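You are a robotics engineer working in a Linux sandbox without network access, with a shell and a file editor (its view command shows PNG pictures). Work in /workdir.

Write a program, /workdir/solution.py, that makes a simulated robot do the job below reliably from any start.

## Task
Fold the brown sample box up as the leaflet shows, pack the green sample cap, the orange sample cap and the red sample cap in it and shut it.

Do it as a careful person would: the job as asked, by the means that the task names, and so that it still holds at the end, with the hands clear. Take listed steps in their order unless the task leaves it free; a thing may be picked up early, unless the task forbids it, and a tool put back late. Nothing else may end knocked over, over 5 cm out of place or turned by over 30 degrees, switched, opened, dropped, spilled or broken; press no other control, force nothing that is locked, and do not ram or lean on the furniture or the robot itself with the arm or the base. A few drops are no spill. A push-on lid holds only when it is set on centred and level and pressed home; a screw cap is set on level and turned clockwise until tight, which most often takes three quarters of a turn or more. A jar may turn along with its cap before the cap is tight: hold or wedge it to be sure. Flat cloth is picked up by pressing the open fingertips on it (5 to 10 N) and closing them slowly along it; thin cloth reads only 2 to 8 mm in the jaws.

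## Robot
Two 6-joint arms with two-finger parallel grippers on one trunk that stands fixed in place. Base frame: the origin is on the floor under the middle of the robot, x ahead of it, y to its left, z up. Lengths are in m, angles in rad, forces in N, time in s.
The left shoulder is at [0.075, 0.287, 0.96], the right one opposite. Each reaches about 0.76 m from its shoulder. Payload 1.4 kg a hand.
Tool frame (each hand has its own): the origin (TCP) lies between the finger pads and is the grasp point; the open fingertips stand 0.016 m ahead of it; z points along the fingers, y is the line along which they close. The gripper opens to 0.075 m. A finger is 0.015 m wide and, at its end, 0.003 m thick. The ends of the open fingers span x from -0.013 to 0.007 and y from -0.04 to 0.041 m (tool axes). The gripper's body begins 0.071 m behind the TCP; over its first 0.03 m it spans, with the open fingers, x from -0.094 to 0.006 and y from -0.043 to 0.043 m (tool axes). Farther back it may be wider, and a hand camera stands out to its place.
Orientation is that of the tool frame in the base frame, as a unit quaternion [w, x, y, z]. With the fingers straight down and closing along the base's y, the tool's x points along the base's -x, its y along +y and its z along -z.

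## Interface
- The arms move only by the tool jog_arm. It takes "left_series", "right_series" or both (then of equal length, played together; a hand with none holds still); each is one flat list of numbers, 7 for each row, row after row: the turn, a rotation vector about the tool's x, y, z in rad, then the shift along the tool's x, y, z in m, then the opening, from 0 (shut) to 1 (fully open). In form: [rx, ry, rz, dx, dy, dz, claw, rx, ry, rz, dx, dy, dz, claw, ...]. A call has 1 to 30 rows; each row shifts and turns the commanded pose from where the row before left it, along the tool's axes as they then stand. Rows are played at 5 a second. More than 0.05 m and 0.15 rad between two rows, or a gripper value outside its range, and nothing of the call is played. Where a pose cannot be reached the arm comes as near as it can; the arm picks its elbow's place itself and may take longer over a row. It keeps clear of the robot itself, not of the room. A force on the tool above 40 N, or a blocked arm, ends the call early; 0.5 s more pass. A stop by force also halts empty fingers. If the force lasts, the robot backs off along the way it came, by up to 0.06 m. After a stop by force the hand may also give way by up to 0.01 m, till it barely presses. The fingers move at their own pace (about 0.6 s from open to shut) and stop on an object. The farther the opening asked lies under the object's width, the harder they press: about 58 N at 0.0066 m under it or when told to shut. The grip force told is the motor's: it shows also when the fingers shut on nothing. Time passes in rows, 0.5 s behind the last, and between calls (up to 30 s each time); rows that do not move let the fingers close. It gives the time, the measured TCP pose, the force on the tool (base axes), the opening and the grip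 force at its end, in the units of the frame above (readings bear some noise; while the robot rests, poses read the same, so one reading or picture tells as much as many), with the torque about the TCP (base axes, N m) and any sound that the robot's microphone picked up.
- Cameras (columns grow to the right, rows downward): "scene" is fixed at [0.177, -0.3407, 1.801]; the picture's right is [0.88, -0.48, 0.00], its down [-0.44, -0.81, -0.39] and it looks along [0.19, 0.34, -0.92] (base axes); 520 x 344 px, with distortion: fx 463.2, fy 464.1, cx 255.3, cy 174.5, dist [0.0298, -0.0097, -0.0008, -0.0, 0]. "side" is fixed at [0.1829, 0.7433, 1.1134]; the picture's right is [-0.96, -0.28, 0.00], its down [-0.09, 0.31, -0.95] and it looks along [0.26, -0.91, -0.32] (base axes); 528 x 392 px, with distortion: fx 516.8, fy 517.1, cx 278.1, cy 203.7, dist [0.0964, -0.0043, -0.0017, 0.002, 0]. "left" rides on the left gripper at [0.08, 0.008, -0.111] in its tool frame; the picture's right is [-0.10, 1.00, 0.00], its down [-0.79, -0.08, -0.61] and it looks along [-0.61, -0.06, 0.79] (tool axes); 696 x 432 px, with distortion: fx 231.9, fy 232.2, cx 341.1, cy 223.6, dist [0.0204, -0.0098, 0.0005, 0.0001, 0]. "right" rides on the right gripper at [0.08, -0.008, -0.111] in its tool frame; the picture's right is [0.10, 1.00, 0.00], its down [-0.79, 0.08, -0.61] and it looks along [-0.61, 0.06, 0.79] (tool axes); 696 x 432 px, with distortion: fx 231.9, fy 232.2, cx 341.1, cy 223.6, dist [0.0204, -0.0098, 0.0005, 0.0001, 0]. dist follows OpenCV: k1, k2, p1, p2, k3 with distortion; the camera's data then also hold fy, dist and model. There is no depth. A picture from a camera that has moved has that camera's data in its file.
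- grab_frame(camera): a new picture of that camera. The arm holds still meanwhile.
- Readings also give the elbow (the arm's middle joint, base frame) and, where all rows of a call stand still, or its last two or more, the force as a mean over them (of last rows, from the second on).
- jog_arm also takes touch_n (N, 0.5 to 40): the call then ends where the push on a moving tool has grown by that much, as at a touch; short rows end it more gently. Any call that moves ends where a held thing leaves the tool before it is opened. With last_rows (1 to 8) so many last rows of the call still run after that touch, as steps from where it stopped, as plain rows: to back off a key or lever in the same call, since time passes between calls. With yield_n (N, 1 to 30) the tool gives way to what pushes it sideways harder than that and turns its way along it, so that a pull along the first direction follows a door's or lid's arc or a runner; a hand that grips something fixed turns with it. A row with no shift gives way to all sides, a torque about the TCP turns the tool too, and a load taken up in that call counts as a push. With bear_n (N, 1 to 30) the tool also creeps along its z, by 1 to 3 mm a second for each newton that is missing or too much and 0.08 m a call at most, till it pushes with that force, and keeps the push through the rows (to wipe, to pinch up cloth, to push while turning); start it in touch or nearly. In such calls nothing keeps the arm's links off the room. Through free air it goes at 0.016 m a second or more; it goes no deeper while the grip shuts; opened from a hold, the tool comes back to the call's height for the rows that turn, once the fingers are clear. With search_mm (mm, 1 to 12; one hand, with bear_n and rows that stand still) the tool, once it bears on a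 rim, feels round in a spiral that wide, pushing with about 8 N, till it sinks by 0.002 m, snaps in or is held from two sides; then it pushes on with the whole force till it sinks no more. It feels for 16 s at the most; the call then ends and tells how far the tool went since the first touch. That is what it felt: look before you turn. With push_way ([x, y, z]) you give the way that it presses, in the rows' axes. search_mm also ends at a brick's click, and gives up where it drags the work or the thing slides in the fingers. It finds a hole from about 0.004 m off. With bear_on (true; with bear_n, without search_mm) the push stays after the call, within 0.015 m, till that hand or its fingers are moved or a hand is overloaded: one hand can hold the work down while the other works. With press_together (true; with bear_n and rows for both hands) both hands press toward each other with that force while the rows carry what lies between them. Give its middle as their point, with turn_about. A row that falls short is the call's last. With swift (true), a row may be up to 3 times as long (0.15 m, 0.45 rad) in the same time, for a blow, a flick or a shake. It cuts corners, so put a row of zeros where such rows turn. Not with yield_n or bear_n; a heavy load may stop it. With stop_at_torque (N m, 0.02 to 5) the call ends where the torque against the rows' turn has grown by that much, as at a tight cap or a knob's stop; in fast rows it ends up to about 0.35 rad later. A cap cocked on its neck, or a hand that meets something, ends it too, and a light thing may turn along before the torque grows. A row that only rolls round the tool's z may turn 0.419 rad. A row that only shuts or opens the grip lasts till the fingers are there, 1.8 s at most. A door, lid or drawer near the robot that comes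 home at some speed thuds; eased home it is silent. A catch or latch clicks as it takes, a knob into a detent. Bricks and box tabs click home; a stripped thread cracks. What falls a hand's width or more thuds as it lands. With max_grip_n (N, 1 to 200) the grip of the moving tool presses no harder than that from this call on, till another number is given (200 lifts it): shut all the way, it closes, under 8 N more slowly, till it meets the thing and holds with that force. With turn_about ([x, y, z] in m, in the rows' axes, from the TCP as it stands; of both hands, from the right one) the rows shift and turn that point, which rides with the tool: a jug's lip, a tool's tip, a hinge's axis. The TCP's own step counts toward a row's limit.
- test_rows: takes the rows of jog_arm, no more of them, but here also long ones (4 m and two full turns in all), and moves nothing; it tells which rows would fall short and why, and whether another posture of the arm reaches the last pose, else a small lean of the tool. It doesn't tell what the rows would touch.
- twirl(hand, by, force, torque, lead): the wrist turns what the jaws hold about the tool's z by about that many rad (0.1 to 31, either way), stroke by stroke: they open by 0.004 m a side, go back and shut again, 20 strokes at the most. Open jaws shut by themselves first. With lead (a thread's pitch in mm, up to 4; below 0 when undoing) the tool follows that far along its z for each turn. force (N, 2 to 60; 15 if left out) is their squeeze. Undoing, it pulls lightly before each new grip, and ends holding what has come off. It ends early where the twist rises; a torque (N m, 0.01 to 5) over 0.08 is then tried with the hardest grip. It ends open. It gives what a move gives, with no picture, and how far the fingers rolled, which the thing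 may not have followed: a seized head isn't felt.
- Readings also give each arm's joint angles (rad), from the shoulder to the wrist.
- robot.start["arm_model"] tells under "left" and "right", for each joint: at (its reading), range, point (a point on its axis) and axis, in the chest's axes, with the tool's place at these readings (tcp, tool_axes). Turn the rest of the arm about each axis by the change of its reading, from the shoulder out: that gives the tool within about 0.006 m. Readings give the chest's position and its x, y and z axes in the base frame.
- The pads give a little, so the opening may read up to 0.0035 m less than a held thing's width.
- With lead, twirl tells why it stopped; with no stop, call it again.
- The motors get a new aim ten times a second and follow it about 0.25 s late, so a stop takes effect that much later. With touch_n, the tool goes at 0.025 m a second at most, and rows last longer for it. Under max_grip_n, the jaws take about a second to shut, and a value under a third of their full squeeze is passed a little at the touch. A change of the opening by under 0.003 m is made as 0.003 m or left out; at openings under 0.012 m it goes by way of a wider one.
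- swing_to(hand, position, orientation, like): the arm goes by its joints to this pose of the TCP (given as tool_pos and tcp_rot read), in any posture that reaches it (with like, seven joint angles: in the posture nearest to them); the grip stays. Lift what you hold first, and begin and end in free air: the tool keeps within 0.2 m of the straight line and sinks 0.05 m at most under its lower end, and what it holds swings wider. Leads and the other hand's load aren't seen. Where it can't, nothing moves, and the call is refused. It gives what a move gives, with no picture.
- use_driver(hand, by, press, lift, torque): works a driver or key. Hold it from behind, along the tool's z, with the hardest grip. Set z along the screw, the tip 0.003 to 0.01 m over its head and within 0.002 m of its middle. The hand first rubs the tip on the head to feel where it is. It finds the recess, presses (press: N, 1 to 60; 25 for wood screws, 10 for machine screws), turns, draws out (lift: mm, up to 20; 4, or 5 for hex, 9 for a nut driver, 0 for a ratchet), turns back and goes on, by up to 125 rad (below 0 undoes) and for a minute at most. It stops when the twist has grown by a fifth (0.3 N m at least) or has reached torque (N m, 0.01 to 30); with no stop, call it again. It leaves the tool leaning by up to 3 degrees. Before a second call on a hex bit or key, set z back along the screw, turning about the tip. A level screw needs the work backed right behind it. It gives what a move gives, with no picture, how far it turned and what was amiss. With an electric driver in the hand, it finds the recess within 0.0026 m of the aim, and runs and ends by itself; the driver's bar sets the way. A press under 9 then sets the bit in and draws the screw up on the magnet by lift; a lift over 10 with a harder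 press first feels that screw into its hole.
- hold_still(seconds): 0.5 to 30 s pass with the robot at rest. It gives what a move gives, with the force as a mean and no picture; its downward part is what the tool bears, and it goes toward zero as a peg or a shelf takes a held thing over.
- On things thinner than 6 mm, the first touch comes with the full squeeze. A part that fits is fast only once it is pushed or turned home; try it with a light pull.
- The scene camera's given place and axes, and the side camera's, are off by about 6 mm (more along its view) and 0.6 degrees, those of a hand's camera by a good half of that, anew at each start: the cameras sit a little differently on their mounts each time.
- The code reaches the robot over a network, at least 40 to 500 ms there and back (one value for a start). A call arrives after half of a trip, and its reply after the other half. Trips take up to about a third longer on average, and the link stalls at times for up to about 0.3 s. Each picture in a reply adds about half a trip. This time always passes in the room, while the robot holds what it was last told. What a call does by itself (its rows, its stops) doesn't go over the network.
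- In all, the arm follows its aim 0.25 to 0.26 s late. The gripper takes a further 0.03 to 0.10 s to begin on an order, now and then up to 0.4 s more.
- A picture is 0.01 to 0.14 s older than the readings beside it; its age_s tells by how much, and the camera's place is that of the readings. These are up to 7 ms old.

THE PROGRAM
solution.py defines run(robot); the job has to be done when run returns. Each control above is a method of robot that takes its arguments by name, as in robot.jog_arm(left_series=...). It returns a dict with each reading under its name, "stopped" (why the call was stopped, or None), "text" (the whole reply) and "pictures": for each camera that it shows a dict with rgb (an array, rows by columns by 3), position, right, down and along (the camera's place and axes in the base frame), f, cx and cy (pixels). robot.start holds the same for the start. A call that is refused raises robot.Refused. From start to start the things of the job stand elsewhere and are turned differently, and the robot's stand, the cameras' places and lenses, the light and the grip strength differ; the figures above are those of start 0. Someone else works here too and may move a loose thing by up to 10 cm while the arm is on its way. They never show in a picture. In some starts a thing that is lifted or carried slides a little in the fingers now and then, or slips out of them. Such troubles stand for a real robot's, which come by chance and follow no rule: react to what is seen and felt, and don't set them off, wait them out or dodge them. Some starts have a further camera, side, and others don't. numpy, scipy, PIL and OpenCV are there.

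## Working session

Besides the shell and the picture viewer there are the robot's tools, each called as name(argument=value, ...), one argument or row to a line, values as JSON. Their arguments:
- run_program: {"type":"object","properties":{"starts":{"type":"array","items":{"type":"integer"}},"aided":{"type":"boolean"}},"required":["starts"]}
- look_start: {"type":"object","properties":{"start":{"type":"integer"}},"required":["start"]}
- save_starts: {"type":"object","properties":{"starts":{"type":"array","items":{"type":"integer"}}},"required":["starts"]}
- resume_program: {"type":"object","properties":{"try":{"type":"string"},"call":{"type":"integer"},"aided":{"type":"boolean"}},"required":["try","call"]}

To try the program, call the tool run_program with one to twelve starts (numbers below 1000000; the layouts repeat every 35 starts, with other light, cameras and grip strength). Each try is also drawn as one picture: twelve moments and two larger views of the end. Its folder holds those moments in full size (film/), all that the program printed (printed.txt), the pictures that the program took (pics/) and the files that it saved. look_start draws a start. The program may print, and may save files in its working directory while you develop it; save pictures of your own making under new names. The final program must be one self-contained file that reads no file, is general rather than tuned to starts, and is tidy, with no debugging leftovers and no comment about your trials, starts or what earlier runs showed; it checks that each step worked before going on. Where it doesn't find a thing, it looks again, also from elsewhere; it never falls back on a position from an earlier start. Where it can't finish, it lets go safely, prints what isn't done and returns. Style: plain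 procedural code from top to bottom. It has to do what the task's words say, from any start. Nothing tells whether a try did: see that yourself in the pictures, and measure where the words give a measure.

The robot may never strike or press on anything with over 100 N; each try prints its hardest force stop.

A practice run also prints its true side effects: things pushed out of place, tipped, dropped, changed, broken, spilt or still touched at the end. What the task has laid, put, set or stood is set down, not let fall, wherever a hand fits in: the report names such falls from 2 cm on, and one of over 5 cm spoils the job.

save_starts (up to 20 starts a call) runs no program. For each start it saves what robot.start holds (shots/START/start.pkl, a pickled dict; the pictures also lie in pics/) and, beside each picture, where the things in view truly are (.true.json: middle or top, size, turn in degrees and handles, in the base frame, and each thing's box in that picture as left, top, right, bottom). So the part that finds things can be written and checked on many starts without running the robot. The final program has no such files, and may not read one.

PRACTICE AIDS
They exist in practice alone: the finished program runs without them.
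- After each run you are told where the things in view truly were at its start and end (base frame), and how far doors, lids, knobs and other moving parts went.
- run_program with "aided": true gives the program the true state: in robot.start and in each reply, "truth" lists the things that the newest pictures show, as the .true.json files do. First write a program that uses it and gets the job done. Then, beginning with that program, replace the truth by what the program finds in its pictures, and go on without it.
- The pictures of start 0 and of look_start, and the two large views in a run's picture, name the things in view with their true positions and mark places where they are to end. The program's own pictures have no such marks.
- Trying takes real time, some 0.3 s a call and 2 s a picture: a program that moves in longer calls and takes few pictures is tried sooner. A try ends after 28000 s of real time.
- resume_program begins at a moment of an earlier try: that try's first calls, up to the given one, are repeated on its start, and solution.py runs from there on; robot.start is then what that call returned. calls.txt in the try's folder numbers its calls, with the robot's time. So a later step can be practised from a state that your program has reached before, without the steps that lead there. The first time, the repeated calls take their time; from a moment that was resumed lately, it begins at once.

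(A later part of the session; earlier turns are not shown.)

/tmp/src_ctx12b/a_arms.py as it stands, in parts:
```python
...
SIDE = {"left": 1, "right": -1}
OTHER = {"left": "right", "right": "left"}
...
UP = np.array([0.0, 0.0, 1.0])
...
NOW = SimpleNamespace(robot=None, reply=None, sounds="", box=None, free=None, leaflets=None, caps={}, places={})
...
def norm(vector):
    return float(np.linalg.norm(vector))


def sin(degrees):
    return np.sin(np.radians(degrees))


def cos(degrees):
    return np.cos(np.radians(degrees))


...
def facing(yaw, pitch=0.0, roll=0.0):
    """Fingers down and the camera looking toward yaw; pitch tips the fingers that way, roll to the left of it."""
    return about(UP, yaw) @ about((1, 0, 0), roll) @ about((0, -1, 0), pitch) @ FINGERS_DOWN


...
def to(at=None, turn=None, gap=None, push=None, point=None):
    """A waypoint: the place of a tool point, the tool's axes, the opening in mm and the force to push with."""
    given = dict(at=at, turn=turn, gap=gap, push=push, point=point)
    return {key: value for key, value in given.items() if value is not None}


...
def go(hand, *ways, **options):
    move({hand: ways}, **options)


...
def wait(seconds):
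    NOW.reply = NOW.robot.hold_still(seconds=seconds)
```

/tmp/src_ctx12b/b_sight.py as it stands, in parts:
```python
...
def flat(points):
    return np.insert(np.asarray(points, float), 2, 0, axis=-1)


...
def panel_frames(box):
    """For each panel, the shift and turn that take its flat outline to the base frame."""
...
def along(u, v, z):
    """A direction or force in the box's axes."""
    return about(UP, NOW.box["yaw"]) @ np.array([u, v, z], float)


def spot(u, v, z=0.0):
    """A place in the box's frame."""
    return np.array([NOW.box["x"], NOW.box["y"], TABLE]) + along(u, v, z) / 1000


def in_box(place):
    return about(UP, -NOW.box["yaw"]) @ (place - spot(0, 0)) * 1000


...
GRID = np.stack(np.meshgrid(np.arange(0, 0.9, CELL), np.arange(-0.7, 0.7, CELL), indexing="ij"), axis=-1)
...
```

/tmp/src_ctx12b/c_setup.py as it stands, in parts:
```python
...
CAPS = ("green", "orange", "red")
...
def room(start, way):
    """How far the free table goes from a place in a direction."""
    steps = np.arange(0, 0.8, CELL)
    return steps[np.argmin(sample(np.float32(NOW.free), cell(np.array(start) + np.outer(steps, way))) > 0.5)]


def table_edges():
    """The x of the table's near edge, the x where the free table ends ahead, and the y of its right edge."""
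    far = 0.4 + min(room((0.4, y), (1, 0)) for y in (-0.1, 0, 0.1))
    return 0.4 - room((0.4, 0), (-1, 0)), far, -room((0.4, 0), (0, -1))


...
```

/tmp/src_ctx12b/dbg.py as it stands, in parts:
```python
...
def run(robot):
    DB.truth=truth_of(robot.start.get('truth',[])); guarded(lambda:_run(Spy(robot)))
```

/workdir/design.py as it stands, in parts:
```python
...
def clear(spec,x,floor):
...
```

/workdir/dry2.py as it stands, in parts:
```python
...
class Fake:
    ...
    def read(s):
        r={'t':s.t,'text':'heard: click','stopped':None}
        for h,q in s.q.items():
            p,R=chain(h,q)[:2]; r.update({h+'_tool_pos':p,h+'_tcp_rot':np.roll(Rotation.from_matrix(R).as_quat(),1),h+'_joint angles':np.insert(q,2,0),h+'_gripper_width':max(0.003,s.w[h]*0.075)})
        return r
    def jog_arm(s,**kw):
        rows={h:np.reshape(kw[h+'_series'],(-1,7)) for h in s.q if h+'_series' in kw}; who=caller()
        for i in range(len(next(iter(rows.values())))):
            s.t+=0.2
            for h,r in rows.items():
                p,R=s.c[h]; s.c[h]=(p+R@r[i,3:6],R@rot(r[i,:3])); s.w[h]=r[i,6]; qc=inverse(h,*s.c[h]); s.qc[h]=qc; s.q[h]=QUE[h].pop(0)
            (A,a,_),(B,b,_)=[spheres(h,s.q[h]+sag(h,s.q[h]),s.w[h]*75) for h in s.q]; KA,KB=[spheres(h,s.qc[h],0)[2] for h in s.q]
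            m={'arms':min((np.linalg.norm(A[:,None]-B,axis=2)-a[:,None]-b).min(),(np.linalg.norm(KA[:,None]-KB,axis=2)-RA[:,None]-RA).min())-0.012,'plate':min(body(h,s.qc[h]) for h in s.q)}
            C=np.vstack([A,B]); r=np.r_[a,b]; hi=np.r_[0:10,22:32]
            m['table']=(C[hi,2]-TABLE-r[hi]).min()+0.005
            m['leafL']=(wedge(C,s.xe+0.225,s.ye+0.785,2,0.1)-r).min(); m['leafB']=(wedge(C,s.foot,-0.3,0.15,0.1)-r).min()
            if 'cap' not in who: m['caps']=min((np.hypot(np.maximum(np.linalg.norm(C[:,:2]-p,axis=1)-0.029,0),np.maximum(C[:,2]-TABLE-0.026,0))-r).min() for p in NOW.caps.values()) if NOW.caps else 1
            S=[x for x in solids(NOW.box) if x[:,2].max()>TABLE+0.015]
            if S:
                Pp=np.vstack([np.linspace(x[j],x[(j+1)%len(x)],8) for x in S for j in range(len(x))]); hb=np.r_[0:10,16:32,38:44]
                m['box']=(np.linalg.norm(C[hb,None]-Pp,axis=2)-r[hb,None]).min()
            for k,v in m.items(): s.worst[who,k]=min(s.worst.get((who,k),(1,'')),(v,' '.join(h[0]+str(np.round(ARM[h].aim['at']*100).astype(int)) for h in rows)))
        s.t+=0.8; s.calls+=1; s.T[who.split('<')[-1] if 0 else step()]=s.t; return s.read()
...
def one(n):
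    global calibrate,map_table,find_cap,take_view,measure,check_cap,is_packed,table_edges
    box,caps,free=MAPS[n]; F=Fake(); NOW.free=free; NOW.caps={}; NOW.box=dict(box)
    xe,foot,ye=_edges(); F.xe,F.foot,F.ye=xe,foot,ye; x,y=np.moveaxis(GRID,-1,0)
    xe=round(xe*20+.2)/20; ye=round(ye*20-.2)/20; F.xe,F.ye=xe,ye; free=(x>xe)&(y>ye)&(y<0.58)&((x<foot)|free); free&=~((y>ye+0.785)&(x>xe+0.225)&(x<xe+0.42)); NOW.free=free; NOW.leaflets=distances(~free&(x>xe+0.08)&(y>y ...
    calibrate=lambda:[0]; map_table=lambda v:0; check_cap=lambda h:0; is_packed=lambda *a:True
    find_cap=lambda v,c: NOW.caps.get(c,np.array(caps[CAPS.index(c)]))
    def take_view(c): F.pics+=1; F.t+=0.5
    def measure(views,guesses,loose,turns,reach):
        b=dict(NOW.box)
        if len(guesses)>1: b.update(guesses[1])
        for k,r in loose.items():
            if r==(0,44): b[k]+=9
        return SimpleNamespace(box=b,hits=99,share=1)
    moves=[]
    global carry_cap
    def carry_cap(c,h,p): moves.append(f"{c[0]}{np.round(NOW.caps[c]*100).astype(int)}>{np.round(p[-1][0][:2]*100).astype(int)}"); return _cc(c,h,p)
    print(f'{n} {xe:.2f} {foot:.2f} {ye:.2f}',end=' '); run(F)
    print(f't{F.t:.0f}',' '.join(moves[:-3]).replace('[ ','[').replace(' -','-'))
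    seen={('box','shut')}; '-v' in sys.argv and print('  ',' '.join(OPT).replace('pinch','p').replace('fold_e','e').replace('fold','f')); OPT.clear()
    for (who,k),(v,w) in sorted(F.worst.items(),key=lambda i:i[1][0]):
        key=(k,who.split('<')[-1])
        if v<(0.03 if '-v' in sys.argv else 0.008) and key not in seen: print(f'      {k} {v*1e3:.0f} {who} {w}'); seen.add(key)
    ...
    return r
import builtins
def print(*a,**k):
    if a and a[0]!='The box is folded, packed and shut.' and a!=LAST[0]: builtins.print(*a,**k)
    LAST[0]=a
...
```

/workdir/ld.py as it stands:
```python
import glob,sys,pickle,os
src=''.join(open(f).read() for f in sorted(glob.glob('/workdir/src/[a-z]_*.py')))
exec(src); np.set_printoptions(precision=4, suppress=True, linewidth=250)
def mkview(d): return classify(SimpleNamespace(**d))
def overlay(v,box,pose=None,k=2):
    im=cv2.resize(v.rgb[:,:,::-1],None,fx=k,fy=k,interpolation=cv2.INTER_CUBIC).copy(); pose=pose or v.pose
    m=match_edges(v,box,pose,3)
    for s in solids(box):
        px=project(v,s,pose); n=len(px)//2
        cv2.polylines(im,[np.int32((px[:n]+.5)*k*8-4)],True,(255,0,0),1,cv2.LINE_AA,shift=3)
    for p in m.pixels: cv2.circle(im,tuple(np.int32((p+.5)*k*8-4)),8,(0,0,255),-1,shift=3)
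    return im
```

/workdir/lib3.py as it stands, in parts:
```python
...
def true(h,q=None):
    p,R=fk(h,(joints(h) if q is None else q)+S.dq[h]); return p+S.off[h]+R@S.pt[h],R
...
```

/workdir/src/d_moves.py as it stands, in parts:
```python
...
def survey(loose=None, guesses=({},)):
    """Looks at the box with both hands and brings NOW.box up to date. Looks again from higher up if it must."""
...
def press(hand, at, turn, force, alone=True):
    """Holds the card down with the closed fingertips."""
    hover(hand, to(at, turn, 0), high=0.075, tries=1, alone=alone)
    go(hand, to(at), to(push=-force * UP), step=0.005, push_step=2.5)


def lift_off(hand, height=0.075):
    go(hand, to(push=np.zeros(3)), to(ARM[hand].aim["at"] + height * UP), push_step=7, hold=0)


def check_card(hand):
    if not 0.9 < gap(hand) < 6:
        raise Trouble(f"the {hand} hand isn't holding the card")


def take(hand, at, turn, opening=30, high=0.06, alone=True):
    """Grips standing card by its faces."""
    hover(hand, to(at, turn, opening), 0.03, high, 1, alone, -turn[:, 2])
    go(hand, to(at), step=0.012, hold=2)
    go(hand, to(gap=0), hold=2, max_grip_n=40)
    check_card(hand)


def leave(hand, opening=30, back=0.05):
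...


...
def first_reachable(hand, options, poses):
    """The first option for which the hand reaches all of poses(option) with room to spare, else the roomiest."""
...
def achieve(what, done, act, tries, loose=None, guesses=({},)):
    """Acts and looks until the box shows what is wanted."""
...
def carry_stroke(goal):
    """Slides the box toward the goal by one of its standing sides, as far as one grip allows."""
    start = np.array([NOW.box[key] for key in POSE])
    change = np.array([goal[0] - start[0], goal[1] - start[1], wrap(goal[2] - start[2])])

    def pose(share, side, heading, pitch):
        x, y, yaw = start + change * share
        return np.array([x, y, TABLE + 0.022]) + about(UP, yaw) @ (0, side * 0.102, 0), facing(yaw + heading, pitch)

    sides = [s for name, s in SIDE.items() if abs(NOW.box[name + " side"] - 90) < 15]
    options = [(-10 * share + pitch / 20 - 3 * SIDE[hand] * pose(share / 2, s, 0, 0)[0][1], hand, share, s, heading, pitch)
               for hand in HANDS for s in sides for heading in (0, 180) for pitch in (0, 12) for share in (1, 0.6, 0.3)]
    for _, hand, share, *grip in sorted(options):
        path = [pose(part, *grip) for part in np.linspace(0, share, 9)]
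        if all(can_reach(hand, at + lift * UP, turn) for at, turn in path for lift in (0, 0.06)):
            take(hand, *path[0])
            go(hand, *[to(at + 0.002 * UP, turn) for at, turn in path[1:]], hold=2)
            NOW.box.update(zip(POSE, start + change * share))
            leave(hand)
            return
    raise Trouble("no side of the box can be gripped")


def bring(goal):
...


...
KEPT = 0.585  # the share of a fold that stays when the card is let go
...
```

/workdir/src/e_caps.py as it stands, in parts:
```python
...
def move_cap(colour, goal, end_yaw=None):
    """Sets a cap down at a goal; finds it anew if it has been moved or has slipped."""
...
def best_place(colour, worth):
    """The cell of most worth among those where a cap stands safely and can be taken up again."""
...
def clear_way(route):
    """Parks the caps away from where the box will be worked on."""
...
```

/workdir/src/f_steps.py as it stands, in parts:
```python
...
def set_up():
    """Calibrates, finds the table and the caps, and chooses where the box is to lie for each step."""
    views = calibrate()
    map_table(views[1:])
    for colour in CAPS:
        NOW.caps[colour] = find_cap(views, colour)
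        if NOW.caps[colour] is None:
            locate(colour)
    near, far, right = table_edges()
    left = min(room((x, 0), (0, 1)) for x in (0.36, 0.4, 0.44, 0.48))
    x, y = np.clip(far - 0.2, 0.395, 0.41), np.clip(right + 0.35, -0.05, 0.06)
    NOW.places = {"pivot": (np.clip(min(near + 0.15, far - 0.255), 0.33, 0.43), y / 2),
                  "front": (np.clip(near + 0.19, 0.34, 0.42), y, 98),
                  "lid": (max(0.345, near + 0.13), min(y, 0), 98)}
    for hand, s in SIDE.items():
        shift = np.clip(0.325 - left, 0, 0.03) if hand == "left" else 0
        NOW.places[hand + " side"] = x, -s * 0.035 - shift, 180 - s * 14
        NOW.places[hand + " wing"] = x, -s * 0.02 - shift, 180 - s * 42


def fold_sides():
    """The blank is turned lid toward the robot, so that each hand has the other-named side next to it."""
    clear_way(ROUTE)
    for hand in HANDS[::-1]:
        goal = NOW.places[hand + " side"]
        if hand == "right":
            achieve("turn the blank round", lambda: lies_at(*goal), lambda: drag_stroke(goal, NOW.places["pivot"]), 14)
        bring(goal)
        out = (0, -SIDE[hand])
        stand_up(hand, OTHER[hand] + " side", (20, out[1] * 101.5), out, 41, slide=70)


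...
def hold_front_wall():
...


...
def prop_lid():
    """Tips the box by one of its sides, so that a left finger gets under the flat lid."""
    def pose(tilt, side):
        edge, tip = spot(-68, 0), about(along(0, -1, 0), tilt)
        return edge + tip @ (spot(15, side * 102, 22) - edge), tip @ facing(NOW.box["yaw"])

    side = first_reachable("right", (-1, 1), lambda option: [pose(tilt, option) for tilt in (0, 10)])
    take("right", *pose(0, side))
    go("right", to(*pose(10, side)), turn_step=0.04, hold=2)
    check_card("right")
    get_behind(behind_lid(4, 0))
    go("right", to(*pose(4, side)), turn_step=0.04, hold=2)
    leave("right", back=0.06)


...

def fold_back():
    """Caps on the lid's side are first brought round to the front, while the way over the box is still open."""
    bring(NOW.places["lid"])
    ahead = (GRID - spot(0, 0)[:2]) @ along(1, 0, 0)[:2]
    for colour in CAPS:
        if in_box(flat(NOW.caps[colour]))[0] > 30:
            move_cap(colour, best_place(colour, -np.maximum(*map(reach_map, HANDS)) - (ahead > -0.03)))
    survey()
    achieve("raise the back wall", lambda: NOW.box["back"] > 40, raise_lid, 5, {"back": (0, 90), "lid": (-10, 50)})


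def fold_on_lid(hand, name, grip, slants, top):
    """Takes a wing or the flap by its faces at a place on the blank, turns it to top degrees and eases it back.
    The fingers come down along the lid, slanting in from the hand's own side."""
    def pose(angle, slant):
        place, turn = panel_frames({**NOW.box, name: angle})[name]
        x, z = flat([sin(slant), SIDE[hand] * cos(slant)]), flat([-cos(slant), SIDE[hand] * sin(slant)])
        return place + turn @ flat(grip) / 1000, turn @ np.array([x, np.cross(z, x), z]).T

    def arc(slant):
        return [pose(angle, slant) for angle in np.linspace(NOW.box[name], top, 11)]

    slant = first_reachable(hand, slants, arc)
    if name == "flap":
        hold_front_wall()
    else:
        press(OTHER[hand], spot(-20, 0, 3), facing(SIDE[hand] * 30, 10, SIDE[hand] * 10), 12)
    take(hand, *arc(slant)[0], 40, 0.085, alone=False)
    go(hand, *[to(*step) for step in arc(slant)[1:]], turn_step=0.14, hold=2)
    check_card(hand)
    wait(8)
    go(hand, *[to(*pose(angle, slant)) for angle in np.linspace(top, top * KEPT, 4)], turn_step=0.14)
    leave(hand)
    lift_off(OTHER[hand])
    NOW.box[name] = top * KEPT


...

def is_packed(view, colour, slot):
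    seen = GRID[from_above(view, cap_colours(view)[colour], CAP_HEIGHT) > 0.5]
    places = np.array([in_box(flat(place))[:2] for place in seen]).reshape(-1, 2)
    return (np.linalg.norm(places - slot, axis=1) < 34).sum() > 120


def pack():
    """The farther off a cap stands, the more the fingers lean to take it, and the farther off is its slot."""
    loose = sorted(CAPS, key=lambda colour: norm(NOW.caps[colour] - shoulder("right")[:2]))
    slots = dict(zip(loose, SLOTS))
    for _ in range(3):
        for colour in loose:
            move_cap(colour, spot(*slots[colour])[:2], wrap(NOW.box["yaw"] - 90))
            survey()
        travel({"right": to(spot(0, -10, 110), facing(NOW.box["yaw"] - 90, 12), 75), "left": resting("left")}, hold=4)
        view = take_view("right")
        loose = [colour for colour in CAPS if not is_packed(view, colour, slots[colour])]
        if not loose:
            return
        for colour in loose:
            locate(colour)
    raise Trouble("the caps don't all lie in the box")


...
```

```bash
cd /workdir && python3 - <<'E'
p='src/f_steps.py'; s=open(p).read()
old=s[s.index('    near, far, right = table_edges()\n    left = min('):s.index('def fold_sides')]
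new='''    near, far, right = table_edges()
    left = {x: room((x, 0), (0, 1)) for x in (0.4, 0.44, 0.48)}
    x, y = np.clip(far - 0.2, 0.395, 0.41), np.clip(right + 0.35, -0.05, 0.06)
    shift = np.clip(0.325 - min(left.values()), 0, 0.03)
    NOW.places = {"pivot": (np.clip(min(near + 0.15, far - 0.255), 0.33, 0.43), y / 2),
                  "right side": (x, 0.035, 194), "left side": (x, -0.035 - shift, 166),
                  "front": (np.clip(near + 0.19, 0.34, 0.42), y, 98),
                  "lid": (max(0.365, near + 0.13), np.clip(min(y, left[0.4] - 0.5), -0.14, 0), 98),
                  "right wing": (x, 0.02, 222), "left wing": (x, np.clip(left[0.44] - 0.44, -0.12, -0.02), 130),
                  "flap": (max(0.375, near + 0.13), np.clip(left[0.44] - 0.38, -0.04, 0), 86)}


'''
s=s.replace(old,new)
old=s[s.index('def fold_on_lid'):s.index('def is_packed')]
new='''def fold_on_lid(hand, name, grips, top):
    """Takes a wing or the flap by its faces, turns it to top degrees and eases it back. A grip is a place on the blank
    and the slant, toward the hand's own side, from which the fingers come down along the lid."""
    def pose(angle, u, v, slant):
        place, turn = panel_frames({**NOW.box, name: angle})[name]
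        x, z = flat([sin(slant), SIDE[hand] * cos(slant)]), flat([-cos(slant), SIDE[hand] * sin(slant)])
        return place + turn @ (u, v, 0) / 1000, turn @ np.array([x, np.cross(z, x), z]).T

    def arc(grip):
        return [pose(angle, *grip) for angle in np.linspace(NOW.box[name], top, 11)]

    grip = first_reachable(hand, grips, arc)
    if name == "flap":
        hold_front_wall()
    else:
        press(OTHER[hand], spot(-20, 0, 3), facing(SIDE[hand] * 30, 10, SIDE[hand] * 10), 12)
    take(hand, *arc(grip)[0], 40, 0.085, alone=False)
    go(hand, *[to(*step) for step in arc(grip)[1:]], turn_step=0.14, hold=2)
    check_card(hand)
    wait(8)
    go(hand, *[to(*pose(angle, *grip)) for angle in np.linspace(top, top * KEPT, 4)], turn_step=0.14)
    leave(hand)
    lift_off(OTHER[hand])
    NOW.box[name] = top * KEPT


def fold_wings():
    """Each hand folds the wing that lies next to it; the left one then folds the flap."""
    jobs = [(hand + " wing", hand, OTHER[hand] + " wing", [(196, -SIDE[hand] * 117, slant) for slant in (27, 22, 32, 17)], 153)
            for hand in HANDS[::-1]]
    jobs.append(("flap", "left", "flap", [(248, v, slant) for v in (0, 45) for slant in (-30, -38, -46, -54)], 100))
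    clear_way([job[0] for job in jobs] + ["lid"])
    for place, hand, name, grips, top in jobs:
        bring(NOW.places[place])
        achieve("fold the " + name, lambda: NOW.box[name] > top * KEPT - 14, lambda: fold_on_lid(hand, name, grips, top),
                4, {name: (0, 110), "back": (30, 70)})


'''
s=s.replace(old,new)
s=s.replace('''    loose = sorted(CAPS, key=''','''    bring(NOW.places["lid"])
    loose = sorted(CAPS, key=''')
open(p,'w').write(s)
p='src/d_moves.py'; s=open(p).read()
old=s[s.index('    options = [(-10 * share + pitch / 20'):s.index('    for _, hand, share, *grip in sorted(options):')]
new='''    manners = [(0, 0), (0, 12), (180, 0)] + [(180, 12)] * (NOW.box["back"] < 20)
    options = [(-10 * share + pitch / 20 - 3 * SIDE[hand] * pose(share / 2, s, 0, 0)[0][1], hand, share, s, heading, pitch)
               for hand in HANDS for s in sides for heading, pitch in manners for share in (1, 0.6, 0.3)]
'''
s=s.replace(old,new).replace('[(180, 12)] * (NOW.box["back"] < 20)','[(180, 12)] * int(NOW.box["back"] < 20)')
open(p,'w').write(s)
p='dry2.py'; s=open(p).read()
s=s.replace("""                m['box']=(np.linalg.norm(C[hb,None]-Pp,axis=2)-r[hb,None]).min()
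""","""                if not who.startswith('carry_stroke'): m['box']=(np.linalg.norm(C[hb,None]-Pp,axis=2)-r[hb,None]).min()
                if who.startswith(('come','survey','locate','rest','pack')): hf=np.r_[10:16,32:38]; hf=np.r_[10:16] if list(rows)==['left'] else np.r_[32:38] if list(rows)==['right'] else hf; m['fing']=(np.linalg.norm(C[hf,None]-Pp,axis=2)-r[hf,None]).min()
""")
s=s.replace("for x in S for j in range(len(x))]);","for x in S for j in range(len(x))]+[np.linspace(a,b,8) for x in S if len(x)==8 for a,b in zip(np.linspace(x[0],x[1],8),np.linspace(x[3],x[2],8))]);")
s=s.replace("def carry_cap(c,h,p):","def carry_cap(c,h,p):")
s=s.replace("    print(f'{n} {xe:.2f} {foot:.2f} {ye:.2f}',end=' '); run(F)\n","    print(f'{n} {xe:.2f} {foot:.2f} {ye:.2f}',end=' '); CAR.clear(); run(F); moves.insert(0,''.join(CAR))\n")
s=s.replace("import builtins","CAR=[]; _cs=carry_stroke; _br=bring\ndef carry_stroke(g): CAR[-1]=str(int(CAR[-1])+1); _cs(g)\ndef bring(g): CAR.append('0'); _br(g)\nimport builtins")
open(p,'w').write(s)
E
time ./d2.sh
```

```text
0 0.20 0.66 -0.40 t1112 0100102122110 g[31 23]>[28 40] o[52-22]>[57-36] r[35-22]>[26-36] g[28 40]>[25-18]
      leafL -11 come<hover<take<fold_on_lid l[40 20 89]
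      leafL -0 hover<take<fold_on_lid<fold_wings l[40 16 86]
      arms 3 close_lid<shut l[36  2 77] r[ 37 -11  78]
      box 4 fold_on_lid<fold_wings l[38 11 84]
1 0.15 0.64 -0.35 t1109 0100101132110 g[25 27]>[25 39] o[53-18]>[52-30] r[39-27]>[60-26] g[25 39]>[22-12] g[22-12]>[26-22]
      leafB -18 carry_cap<carry_cap<move_cap<pack r[42 -7 80]
      leafB -18 come<carry_cap<carry_cap<move_cap l[27 30 91] r[ 60 -26  83]
      arms 3 close_lid<shut l[36  0 77] r[ 37 -13  78]
      leafB 3 carry_cap<carry_cap<move_cap<clear_way r[ 60 -26  75]
      box 4 fold_on_lid<fold_wings l[38 14 84]
      leafL 7 come<hover<take<fold_on_lid l[40 24 89]
      plate 8 carry_cap<carry_cap<move_cap<fold_back l[ 22 -12  75]
2 0.20 0.60 -0.50 t1070 0100101122110 g[37 23]>[30 41] o[42-38]>[42-41] g[30 41]>[25-18] g[25-18]>[26-23]
      leafL -36 come<hover<take<fold_on_lid l[39 14 89]
      leafL -32 hover<take<fold_on_lid<fold_wings l[39 10 86]
      leafL -18 come<hover<take<fold_ear l[47 16 82]
      leafL -7 come<carry_cap<carry_cap<move_cap l[30 41 83] r[ 27 -34  91]
      table 2 fork<fold<stand_up<fold_sides l[41  6 74]
      arms 3 close_lid<shut l[36  2 77] r[ 37 -11  78]
      box 4 fold_on_lid<fold_wings l[37  4 84]
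3 0.15 0.63 -0.40 green cap: the green cap is out of reach
Stopped: couldn't move the green cap. Not done: the back wall, the wings and the flap, packing the caps, shutting the lid.
t672 01001011
      leafB 5 drag_stroke<fold_sides l[44 15 78] r[44 -9 78]
4 0.25 0.72 -0.35 t1140 0100102122110 g[42 37]>[30 45] o[62-12]>[60-30] r[48-17]>[30-30] g[30 45]>[30-14] g[30-14]>[30-20]
      arms 3 close_lid<shut l[37  7 77] r[39 -6 78]
      box 4 fold_on_lid<fold_wings l[38 14 84]
5 0.20 0.67 -0.35 t1126 0100102122110 g[40 30]>[50 30] o[36-15]>[57-30] r[38-26]>[27-30] g[50 30]>[25-13] g[25-13]>[25-16]
      arms 3 close_lid<shut l[36  7 77] r[37 -6 78]
      box 4 fold_on_lid<fold_wings l[38 14 84]
      leafL 7 come<hover<take<fold_on_lid l[40 24 89]
6 0.20 0.69 -0.40 t1111 0100102122110 g[33 31]>[30 41] o[29-22]>[26-36] r[38-23]>[57-36] g[30 41]>[25-18]
      leafL -11 come<hover<take<fold_on_lid l[40 20 89]
      leafL -0 hover<take<fold_on_lid<fold_wings l[40 16 86]
      arms 3 close_lid<shut l[36  2 77] r[ 37 -11  78]
      box 4 fold_on_lid<fold_wings l[38 11 84]
7 0.30 0.73 -0.35 t1105 0100102032110 g[50 37]>[35 45] o[36-16]>[60-30] r[45-27]>[61-22] g[35 45]>[35-14] g[35-14]>[35-21]
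      arms 3 close_lid<shut l[42  7 77] r[44 -6 78]
      box 4 fold_on_lid<fold_wings l[38 14 84]
8 0.15 0.62 -0.35 t1103 0100101132110 g[24 33]>[25 39] o[52-11]>[52-30] r[38-23]>[60-26] g[25 39]>[22-12] g[22-12]>[26-22]
      leafB -37 carry_cap<carry_cap<move_cap<clear_way r[ 60 -26  83]
      leafB -37 carry_cap<carry_cap<move_cap<pack r[ 60 -26  75]
      leafB -37 come<carry_cap<carry_cap<move_cap l[27 30 91] r[ 60 -26  83]
      leafB -23 drag_stroke<fold_sides l[44 22 78] r[ 43 -12  78]
      arms 3 close_lid<shut l[36  0 77] r[ 37 -13  78]
      box 4 fold_on_lid<fold_wings l[38 14 84]
      leafL 7 come<hover<take<fold_on_lid l[40 24 89]
      plate 8 carry_cap<carry_cap<move_cap<fold_back l[ 22 -12  75]
9 0.20 0.62 -0.35 t1127 0100102122110 g[31 24]>[25 45] o[27-20]>[27-30] r[46-26]>[57-30] g[25 45]>[25-13] g[25-13]>[25-16]
      leafB -3 carry_cap<carry_cap<move_cap<pack r[ 57 -30  75]
      leafB -3 come<carry_cap<carry_cap<move_cap l[27 30 91] r[ 57 -30  83]
      arms 3 close_lid<shut l[36  7 77] r[37 -6 78]
      box 4 fold_on_lid<fold_wings l[38 14 84]
      leafL 7 come<hover<take<fold_on_lid l[40 24 89]
      leafB 7 carry_cap<carry_cap<move_cap<clear_way r[ 57 -30  75]
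10 0.25 0.72 -0.35 t1128 0100102122110 g[34 28]>[30 45] o[44-19]>[60-30] r[53-19]>[61-22] g[30 45]>[30-14] g[30-14]>[30-20]
      arms 3 close_lid<shut l[37  7 77] r[39 -6 78]
      box 4 fold_on_lid<fold_wings l[38 14 84]
11 0.25 0.73 -0.50 raise the back wall: the right arm can't reach [ 0.477 -0.02   0.838]
Stopped: couldn't raise the back wall. Not done: the back wall, the wings and the flap, packing the caps, shutting the lid.
t666 01001021 g[38 21]>[34 41]
      leafL -8 come<hover<take<fold_ear l[48 16 82]
12 0.20 0.69 -0.30 t1110 0100101122110 g[42 44]>[26 45] o[36-9]>[60-26] r[46-11]>[27-26] g[26 45]>[25-13] g[25-13]>[25-16]
      arms 3 close_lid<shut l[36  7 77] r[37 -6 78]
      box 4 fold_on_lid<fold_wings l[38 14 84]
13 0.20 0.68 -0.40 t1098 0100102122110 g[34 28]>[30 41] o[40-29]>[57-36] r[28-32]>[26-36] g[30 41]>[25-18]
      leafL -11 come<hover<take<fold_on_lid l[40 20 89]
      leafL -0 hover<take<fold_on_lid<fold_wings l[40 16 86]
      arms 3 close_lid<shut l[36  2 77] r[ 37 -11  78]
      box 4 fold_on_lid<fold_wings l[38 11 84]
14 0.15 0.61 -0.45 green cap: the green cap is out of reach
Stopped: couldn't move the green cap. Not done: the back wall, the wings and the flap, packing the caps, shutting the lid.
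t673 01001011
      leafL 4 locate<move_cap<fold_back l[29 29 91] r[ 29 -29  91]
      leafL 4 leave<back_off l[29 29 95]
      leafL 5 come<hover<take<fold_ear l[48 16 82]
15 0.25 0.71 -0.40 raise the back wall: the right arm can't reach [ 0.477 -0.02   0.838]
Stopped: couldn't raise the back wall. Not done: the back wall, the wings and the flap, packing the caps, shutting the lid.
t656 01001021 g[42 34]>[34 41]
16 0.15 0.62 -0.40 green cap: the green cap is out of reach
Stopped: couldn't move the green cap. Not done: the back wall, the wings and the flap, packing the caps, shutting the lid.
t688 01001011
      leafB 2 drag_stroke<fold_sides l[38 17 78] r[37 -8 78]
17 0.20 0.68 -0.40 t1112 0100102122110 g[40 20]>[30 41] o[52-23]>[57-36] r[33-29]>[26-36] g[30 41]>[25-18]
      leafL -11 come<hover<take<fold_on_lid l[40 20 89]
      leafL -0 hover<take<fold_on_lid<fold_wings l[40 16 86]
      arms 3 close_lid<shut l[36  2 77] r[ 37 -11  78]
      box 4 fold_on_lid<fold_wings l[38 11 84]
18 0.25 0.79 -0.45 raise the back wall: the right arm can't reach [ 0.477 -0.02   0.838]
Stopped: couldn't raise the back wall. Not done: the back wall, the wings and the flap, packing the caps, shutting the lid.
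t685 01001021 g[45 34]>[34 41]
      leafL -9 carry_cap<carry_cap<move_cap<clear_way l[45 34 78]
      leafL -9 come<carry_cap<carry_cap<move_cap l[45 34 83] r[ 27 -34  91]
19 0.20 0.59 -0.35 t1109 0100101122110 g[43 30]>[26 45] o[28-11]>[27-30] r[39-14]>[54-30] g[26 45]>[25-13] g[25-13]>[25-18]
      leafB -0 drag_stroke<fold_sides l[31 13 74] r[53 -4 74]
      arms 3 close_lid<shut l[36  7 77] r[37 -6 78]
      box 4 fold_on_lid<fold_wings l[36 14 84]
20 0.30 0.78 -0.50 t1055 0100102032110 g[50 20]>[40 41] r[44-30]>[44-41] g[40 41]>[35-18] g[35-18]>[35-22]
      arms 3 close_lid<shut l[42  2 77] r[ 44 -11  78]
      box 4 fold_on_lid<fold_wings l[38 14 84]
      leafL 4 come<carry_cap<carry_cap<move_cap l[50 20 83] r[ 27 -34  91]
21 0.15 0.62 -0.40 green cap: the green cap is out of reach
Stopped: couldn't move the green cap. Not done: the back wall, the wings and the flap, packing the caps, shutting the lid.
t690 01001011
22 0.25 0.74 -0.45 raise the back wall: the right arm can't reach [ 0.477 -0.02   0.838]
Stopped: couldn't raise the back wall. Not done: the back wall, the wings and the flap, packing the caps, shutting the lid.
t706 01001021 g[49 24]>[34 41]
23 0.25 0.74 -0.30 t1124 0100102122110 g[46 32]>[30 46] o[48-11]>[60-26] r[34-21]>[30-26] g[30 46]>[30-14] g[30-14]>[37-22]
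      arms 3 close_lid<shut l[37  7 77] r[39 -6 78]
      box 4 fold_on_lid<fold_wings l[38 14 84]
24 0.30 0.78 -0.45 t1107 0100102032110 g[41 21]>[37 41] r[55-31]>[47-40] g[37 41]>[35-18] g[35-18]>[35-22]
      arms 3 close_lid<shut l[42  2 77] r[ 44 -11  78]
      box 4 fold_on_lid<fold_wings l[38 14 84]
25 0.25 0.75 -0.45 raise the back wall: the right arm can't reach [ 0.477 -0.02   0.838]
Stopped: couldn't raise the back wall. Not done: the back wall, the wings and the flap, packing the caps, shutting the lid.
t703 01001021 g[36 21]>[32 41]
26 0.25 0.74 -0.45 raise the back wall: the right arm can't reach [ 0.477 -0.02   0.838]
Stopped: couldn't raise the back wall. Not done: the back wall, the wings and the flap, packing the caps, shutting the lid.
t704 01001021 g[42 24]>[34 41]
27 0.20 0.70 -0.45 t1076 0100102122110 g[40 21]>[30 41] o[37-26]>[44-40] r[28-33]>[26-38] g[30 41]>[25-18] g[25-18]>[25-21]
      leafL -9 come<hover<take<fold_on_lid l[40 15 89]
      leafL -2 come<carry_cap<carry_cap<move_cap l[30 41 83] r[ 27 -34  91]
      leafL 2 hover<take<fold_on_lid<fold_wings l[40 11 86]
      arms 3 close_lid<shut l[36  2 77] r[ 37 -11  78]
      box 4 fold_on_lid<fold_wings l[38  6 84]
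28 0.25 0.72 -0.30 t1140 0100102122110 g[42 36]>[30 46] o[56-10]>[60-26] r[31-11]>[30-26] g[30 46]>[30-14] g[30-14]>[37-22]
      arms 3 close_lid<shut l[37  7 77] r[39 -6 78]
      box 4 fold_on_lid<fold_wings l[38 14 84]
29 0.25 0.74 -0.50 raise the back wall: the right arm can't reach [ 0.477 -0.02   0.838]
Stopped: couldn't raise the back wall. Not done: the back wall, the wings and the flap, packing the caps, shutting the lid.
t686 01001021
      leafL -13 come<carry_cap<carry_cap<move_cap l[48 22 83] r[ 27 -34  91]
      leafL -8 come<hover<take<fold_ear l[48 16 82]
30 0.15 0.70 -0.35 t1122 0100101132110 g[41 28]>[49 30] o[34-19]>[52-30] r[56-21]>[60-26] g[49 30]>[22-12] g[22-12]>[26-22]
      arms 3 close_lid<shut l[36  0 77] r[ 37 -13  78]
      box 4 fold_on_lid<fold_wings l[38 14 84]
      leafL 7 come<hover<take<fold_on_lid l[40 24 89]
31 0.30 0.78 -0.45 t1128 0100102032110 g[41 22]>[37 41] o[41-25]>[47-40] r[51-26]>[55-39] g[37 41]>[35-18] g[35-18]>[35-22]
      arms 3 close_lid<shut l[42  2 77] r[ 44 -11  78]
      box 4 fold_on_lid<fold_wings l[38 14 84]
32 0.30 0.77 -0.45 t1125 0100102032110 g[40 18]>[37 41] o[41-33]>[46-40] r[54-34]>[55-40] g[37 41]>[35-18] g[35-18]>[35-22]
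      arms 3 close_lid<shut l[42  2 77] r[ 44 -11  78]
      box 4 fold_on_lid<fold_wings l[38 14 84]
33 0.20 0.73 -0.45 t1107 0100102122110 g[44 27]>[30 41] r[35-33]>[28-40] g[30 41]>[25-18] g[25-18]>[25-21]
      leafL -9 come<hover<take<fold_on_lid l[40 15 89]
      leafL -2 come<carry_cap<carry_cap<move_cap l[30 41 83] r[ 27 -34  91]
      leafL 2 hover<take<fold_on_lid<fold_wings l[40 11 86]
      arms 3 close_lid<shut l[36  2 77] r[ 37 -11  78]
      box 4 fold_on_lid<fold_wings l[38  6 84]
34 0.30 0.77 -0.40 t1142 0100102032110 g[52 29]>[40 41] o[55-24]>[60-26] r[44-30]>[60-36] g[40 41]>[35-18] g[35-18]>[35-22]
      arms 3 close_lid<shut l[42  2 77] r[ 44 -11  78]
      box 4 fold_on_lid<fold_wings l[38 14 84]
real	3m29.822s
user	6m37.542s
sys	0m1.103s
```

```bash
cd /workdir && ls shots/2 shots/2/pics; python3 - <<'E'
import json,glob
for f in glob.glob('/workdir/shots/2/pics/*scene*.true.json'):
    d=json.load(open(f)); d=d if isinstance(d,list) else d.get('things',d)
    for t in d:
        if 'sample box' not in t['name'] : print(t)
E
python3 - <<'E'
import cv2,glob,numpy as np
ims=[cv2.imread(f) for f in sorted(glob.glob('/workdir/shots/2/pics/*.png'))]
ims=[cv2.resize(i,(800,int(i.shape[0]*800/i.shape[1]))) for i in ims]
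H=max(i.shape[0] for i in ims); ims=[np.pad(i,((0,H-i.shape[0]),(0,0),(0,0))) for i in ims]
while len(ims)<4: ims.append(ims[0]*0)
cv2.imwrite('/workdir/v/l2.png',np.vstack([np.hstack(ims[:2]),np.hstack(ims[2:])]))
E
```

```text
shots/2:
pics
start.pkl

shots/2/pics:
000_left.json
000_left.png
000_left.true.json
000_right.json
000_right.png
000_right.true.json
000_scene.json
000_scene.png
000_scene.true.json
000_side.json
000_side.png
000_side.true.json
{'name': 'sample cap', 'centre': [0.368, 0.231, 0.753], 'size': [0.058, 0.058, 0.026], 'yaw': 111.0, 'tilt': 0, 'foot_top_z': [0.74, 0.766], 'box': [365, 180, 391, 205]}
{'name': 'sample cap', 'centre': [0.272, -0.4, 0.753], 'size': [0.058, 0.058, 0.026], 'yaw': 124.0, 'tilt': 0, 'foot_top_z': [0.74, 0.766], 'box': [120, 146, 144, 170]}
{'name': 'sample cap', 'centre': [0.415, -0.38, 0.753], 'size': [0.058, 0.058, 0.026], 'yaw': 139.0, 'tilt': 0, 'foot_top_z': [0.74, 0.766], 'box': [122, 198, 147, 223]}
```

View /workdir/v/l2.png

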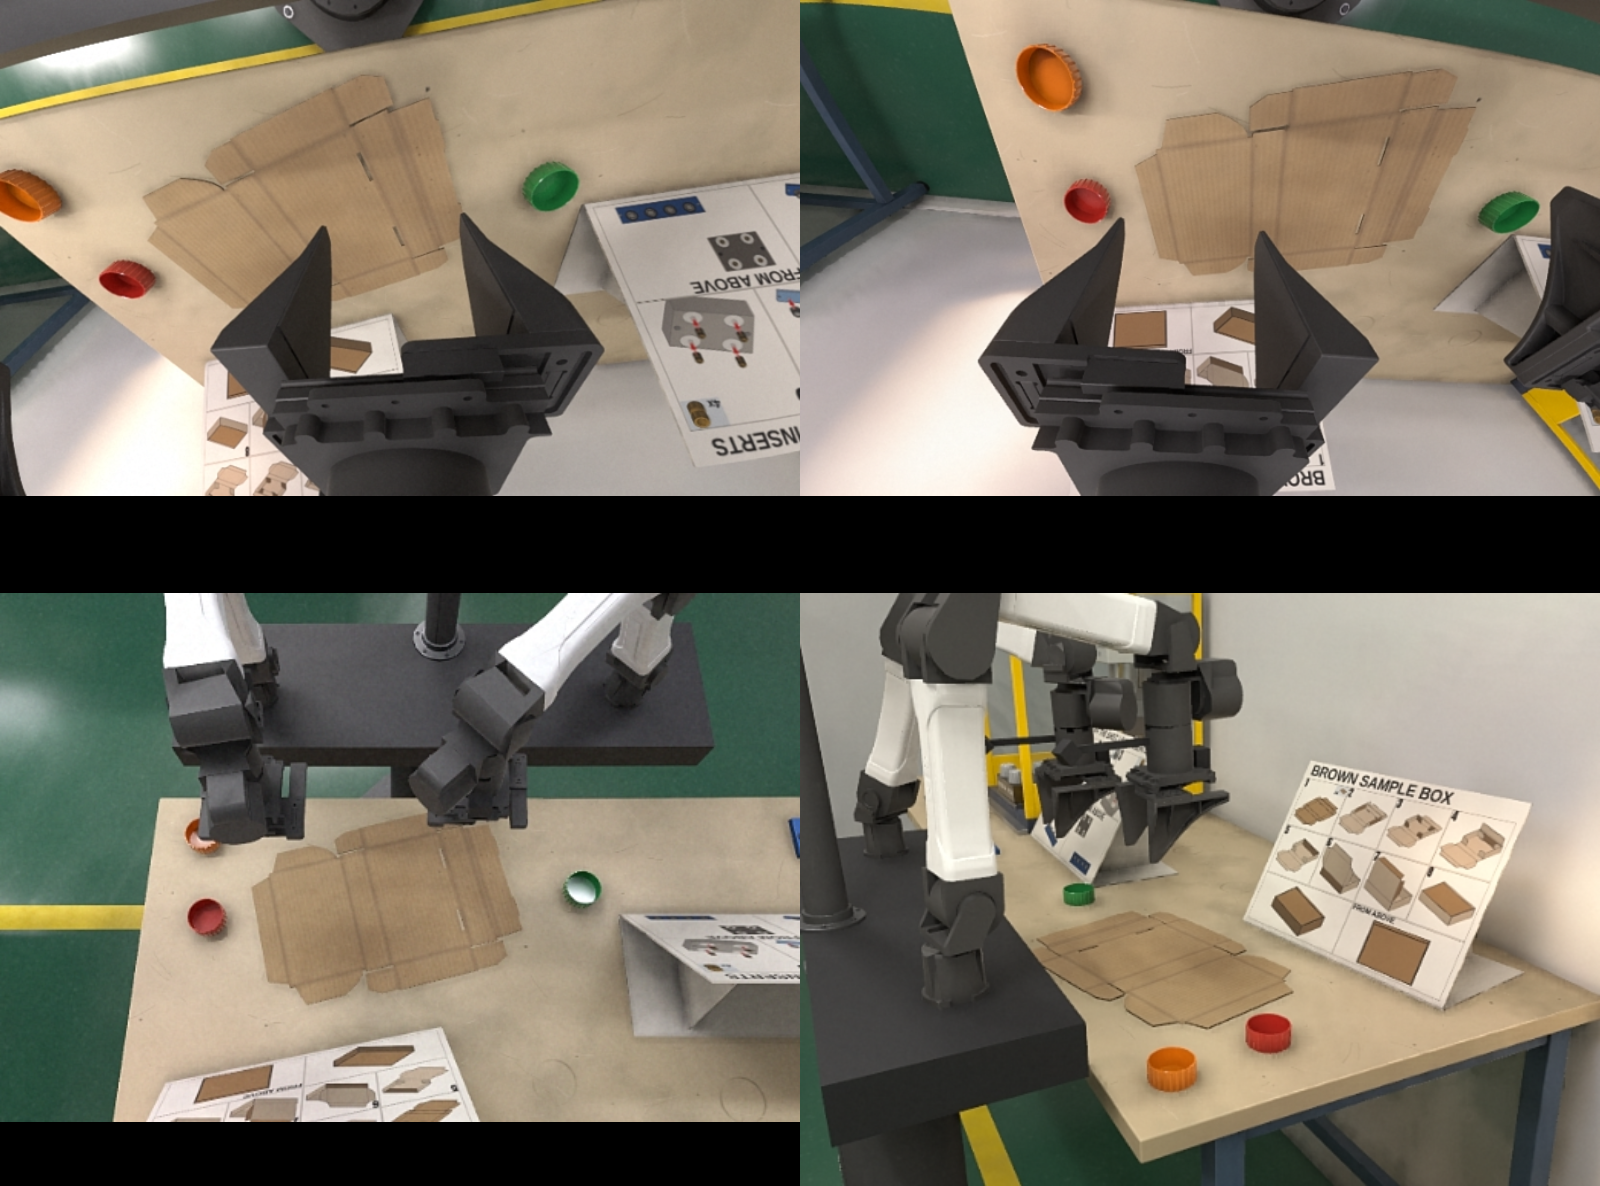

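```bash
cd /workdir && python3 - <<'E'
p='src/f_steps.py'; s=open(p).read()
s=s.replace('''"right wing": (x, 0.02, 222), "left wing": (x, np.clip(left[0.44] - 0.44, -0.12, -0.02), 130),''',
'''"right wing": (max(0.38, near + 0.13), 0.01, 225),
                  "left wing": (max(0.365, near + 0.13), np.clip(left[0.48] - 0.45, -0.13, -0.02), 135),''')
s=s.replace('''    side = first_reachable("right", (-1, 1), lambda option: [pose(tilt, option) for tilt in (0, 10)])
''','''    side = first_reachable("right", (1, -1), lambda s: [pose(10, s), (pose(0, s)[0] + 0.06 * UP, pose(0, s)[1])])
''')
old=s[s.index('def fold_back():'):s.index('    achieve("raise the back wall"')]
new='''def fold_back():
    """Caps on the lid's side are first brought round to the front, while the way over the box is still open."""
    ahead = (GRID - spot(0, 0)[:2]) @ along(1, 0, 0)[:2]
    for colour in CAPS:
        if in_box(flat(NOW.caps[colour]))[0] > 30:
            move_cap(colour, best_place(colour, -np.maximum(*map(reach_map, HANDS)) - (ahead > -0.03)))
    clear_way(("lid",), "right")
    survey()
    bring(NOW.places["lid"])
'''
s=s.replace(old,new)
s=s.replace('clear_way(("lid",), "right")','clear_way(("lid",))')
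open(p,'w').write(s)
E
(python3 dry2.py 0 1 2 3 7 11 14 > v/d1.txt & python3 dry2.py 16 19 23 27 29 32 34 > v/d2.txt; wait); cat v/d1.txt v/d2.txt; nproc
```

```text
0 0.20 0.66 -0.40 t1114 0100102121110 g[31 23]>[28 40] o[52-22]>[57-36] r[35-22]>[26-36] g[28 40]>[25-14] g[25-14]>[25-20]
      arms 3 close_lid<shut l[36  2 77] r[ 37 -11  78]
      box 4 fold_on_lid<fold_wings r[ 33 -15  84]
1 0.15 0.64 -0.35 t1075 0100101121110 g[25 27]>[25 39] o[53-18]>[52-30] r[39-27]>[60-26] g[25 39]>[22-12] g[22-12]>[26-22]
      leafB -18 carry_cap<carry_cap<move_cap<pack r[42 -7 80]
      leafB -18 come<carry_cap<carry_cap<move_cap l[27 30 91] r[ 60 -26  83]
      arms 3 close_lid<shut l[36  0 77] r[ 37 -13  78]
      leafB 3 carry_cap<carry_cap<move_cap<clear_way r[ 60 -26  75]
      box 4 fold_on_lid<fold_wings r[ 33 -15  84]
2 0.20 0.60 -0.50 t1072 0100101121110 g[37 23]>[30 41] o[42-38]>[42-41] g[30 41]>[25-14] g[25-14]>[25-20] g[25-20]>[27-28]
      leafL -18 come<hover<take<fold_ear l[47 16 82]
      leafL -18 come<carry_cap<carry_cap<move_cap l[30 41 83] r[ 27 -34  91]
      table 2 fork<fold<stand_up<fold_sides l[41  6 74]
      arms 3 close_lid<shut l[36  2 77] r[ 37 -11  78]
      box 4 fold_on_lid<fold_wings r[ 33 -15  84]
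3 0.15 0.63 -0.40 t1095 0100101121110 g[32 28]>[24 40] o[22-24]>[52-36] r[37-28]>[56-28] g[24 40]>[24-18] g[24-18]>[27-27]
      arms 3 close_lid<shut l[36 -4 77] r[ 37 -17  78]
      box 4 fold_on_lid<fold_wings r[ 33 -15  84]
      leafB 5 drag_stroke<fold_sides l[44 15 78] r[44 -9 78]
      leafL 6 come<hover<take<fold_on_lid l[33 19 89]
7 0.30 0.73 -0.35 t1105 0100102032110 g[50 37]>[35 45] o[36-16]>[60-30] r[45-27]>[61-22] g[35 45]>[35-14] g[35-14]>[35-22]
      arms 3 close_lid<shut l[42  7 77] r[44 -6 78]
      box 4 fold_on_lid<fold_wings r[ 38 -15  84]
11 0.25 0.73 -0.50 t1088 0100102121110 g[38 21]>[34 41] o[35-27]>[30-39] r[46-37]>[46-41] g[34 41]>[30-17] g[30-17]>[30-20] g[30-20]>[30-30]
      leafL -8 come<hover<take<fold_ear l[48 16 82]
      arms 3 close_lid<shut l[37  2 77] r[ 39 -11  78]
      box 4 fold_on_lid<fold_wings r[ 33 -15  84]
14 0.15 0.61 -0.45 t1074 0100101111110 g[44 12]>[24 40] o[27-29]>[39-40] r[46-35]>[47-39] g[24 40]>[24-18] g[24-18]>[27-30]
      leafL -0 come<get_behind<prop_lid<raise_lid l[32 15 83]
      arms 3 close_lid<shut l[36 -7 77] r[ 37 -20  78]
      box 4 fold_on_lid<fold_wings r[ 33 -15  84]
      leafL 4 come<hover<take<fold_on_lid l[35 20 93]
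      leafL 5 come<hover<take<fold_ear l[48 16 82]
      leafL 6 come<get_behind<lower_lid<close_lid l[33  8 89]
16 0.15 0.62 -0.40 t1112 0100101121110 g[32 26]>[24 40] o[25-23]>[52-36] r[42-25]>[56-28] g[24 40]>[24-18] g[24-18]>[27-27]
      leafB 2 drag_stroke<fold_sides l[38 17 78] r[37 -8 78]
      arms 3 close_lid<shut l[36 -4 77] r[ 37 -17  78]
      box 4 fold_on_lid<fold_wings r[ 33 -15  84]
      leafB 4 carry_cap<carry_cap<move_cap<pack r[ 56 -28  78]
      leafB 4 come<carry_cap<carry_cap<move_cap l[27 30 91] r[ 56 -28  83]
      leafL 6 come<hover<take<fold_on_lid l[33 19 89]
19 0.20 0.59 -0.35 t1110 0100101121110 g[43 30]>[26 45] o[28-11]>[27-30] r[39-14]>[54-30] g[26 45]>[25-10] g[25-10]>[25-15] g[25-15]>[25-20]
      leafB -0 drag_stroke<fold_sides l[31 13 74] r[53 -4 74]
      arms 3 close_lid<shut l[36  7 77] r[37 -6 78]
      box 4 fold_on_lid<fold_wings r[ 33 -15  84]
23 0.25 0.74 -0.30 t1125 0100102121110 g[46 32]>[30 46] o[48-11]>[60-26] r[34-21]>[30-26] g[30 46]>[30-8] g[30-8]>[31-15] g[31-15]>[38-22]
      arms 3 close_lid<shut l[37  7 77] r[39 -6 78]
      box 4 fold_on_lid<fold_wings r[ 33 -15  84]
27 0.20 0.70 -0.45 t1077 0100102121110 g[40 21]>[30 41] o[37-26]>[44-40] r[28-33]>[26-38] g[30 41]>[25-14] g[25-14]>[25-20] g[25-20]>[27-26]
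      leafL -11 come<carry_cap<carry_cap<move_cap l[30 41 83] r[ 27 -34  91]
      arms 3 close_lid<shut l[36  2 77] r[ 37 -11  78]
      box 4 fold_on_lid<fold_wings r[ 33 -15  84]
29 0.25 0.74 -0.50 t1107 0100102121110 g[48 22]>[34 41] o[32-30]>[30-39] g[34 41]>[30-17] g[30-17]>[30-20] g[30-20]>[30-30]
      leafL -13 come<carry_cap<carry_cap<move_cap l[48 22 83] r[ 27 -34  91]
      leafL -8 come<hover<take<fold_ear l[48 16 82]
      arms 3 close_lid<shut l[37  2 77] r[ 39 -11  78]
      box 4 fold_on_lid<fold_wings r[ 33 -15  84]
32 0.30 0.77 -0.45 t1125 0100102032110 g[40 18]>[37 41] o[41-33]>[46-40] r[54-34]>[55-40] g[37 41]>[35-18] g[35-18]>[35-22]
      arms 3 close_lid<shut l[42  2 77] r[ 44 -11  78]
      box 4 fold_on_lid<fold_wings r[ 38 -15  84]
34 0.30 0.77 -0.40 t1142 0100102032110 g[52 29]>[40 41] o[55-24]>[60-26] r[44-30]>[60-36] g[40 41]>[35-18] g[35-18]>[35-22]
      arms 3 close_lid<shut l[42  2 77] r[ 44 -11  78]
      box 4 fold_on_lid<fold_wings r[ 38 -15  84]
2
```

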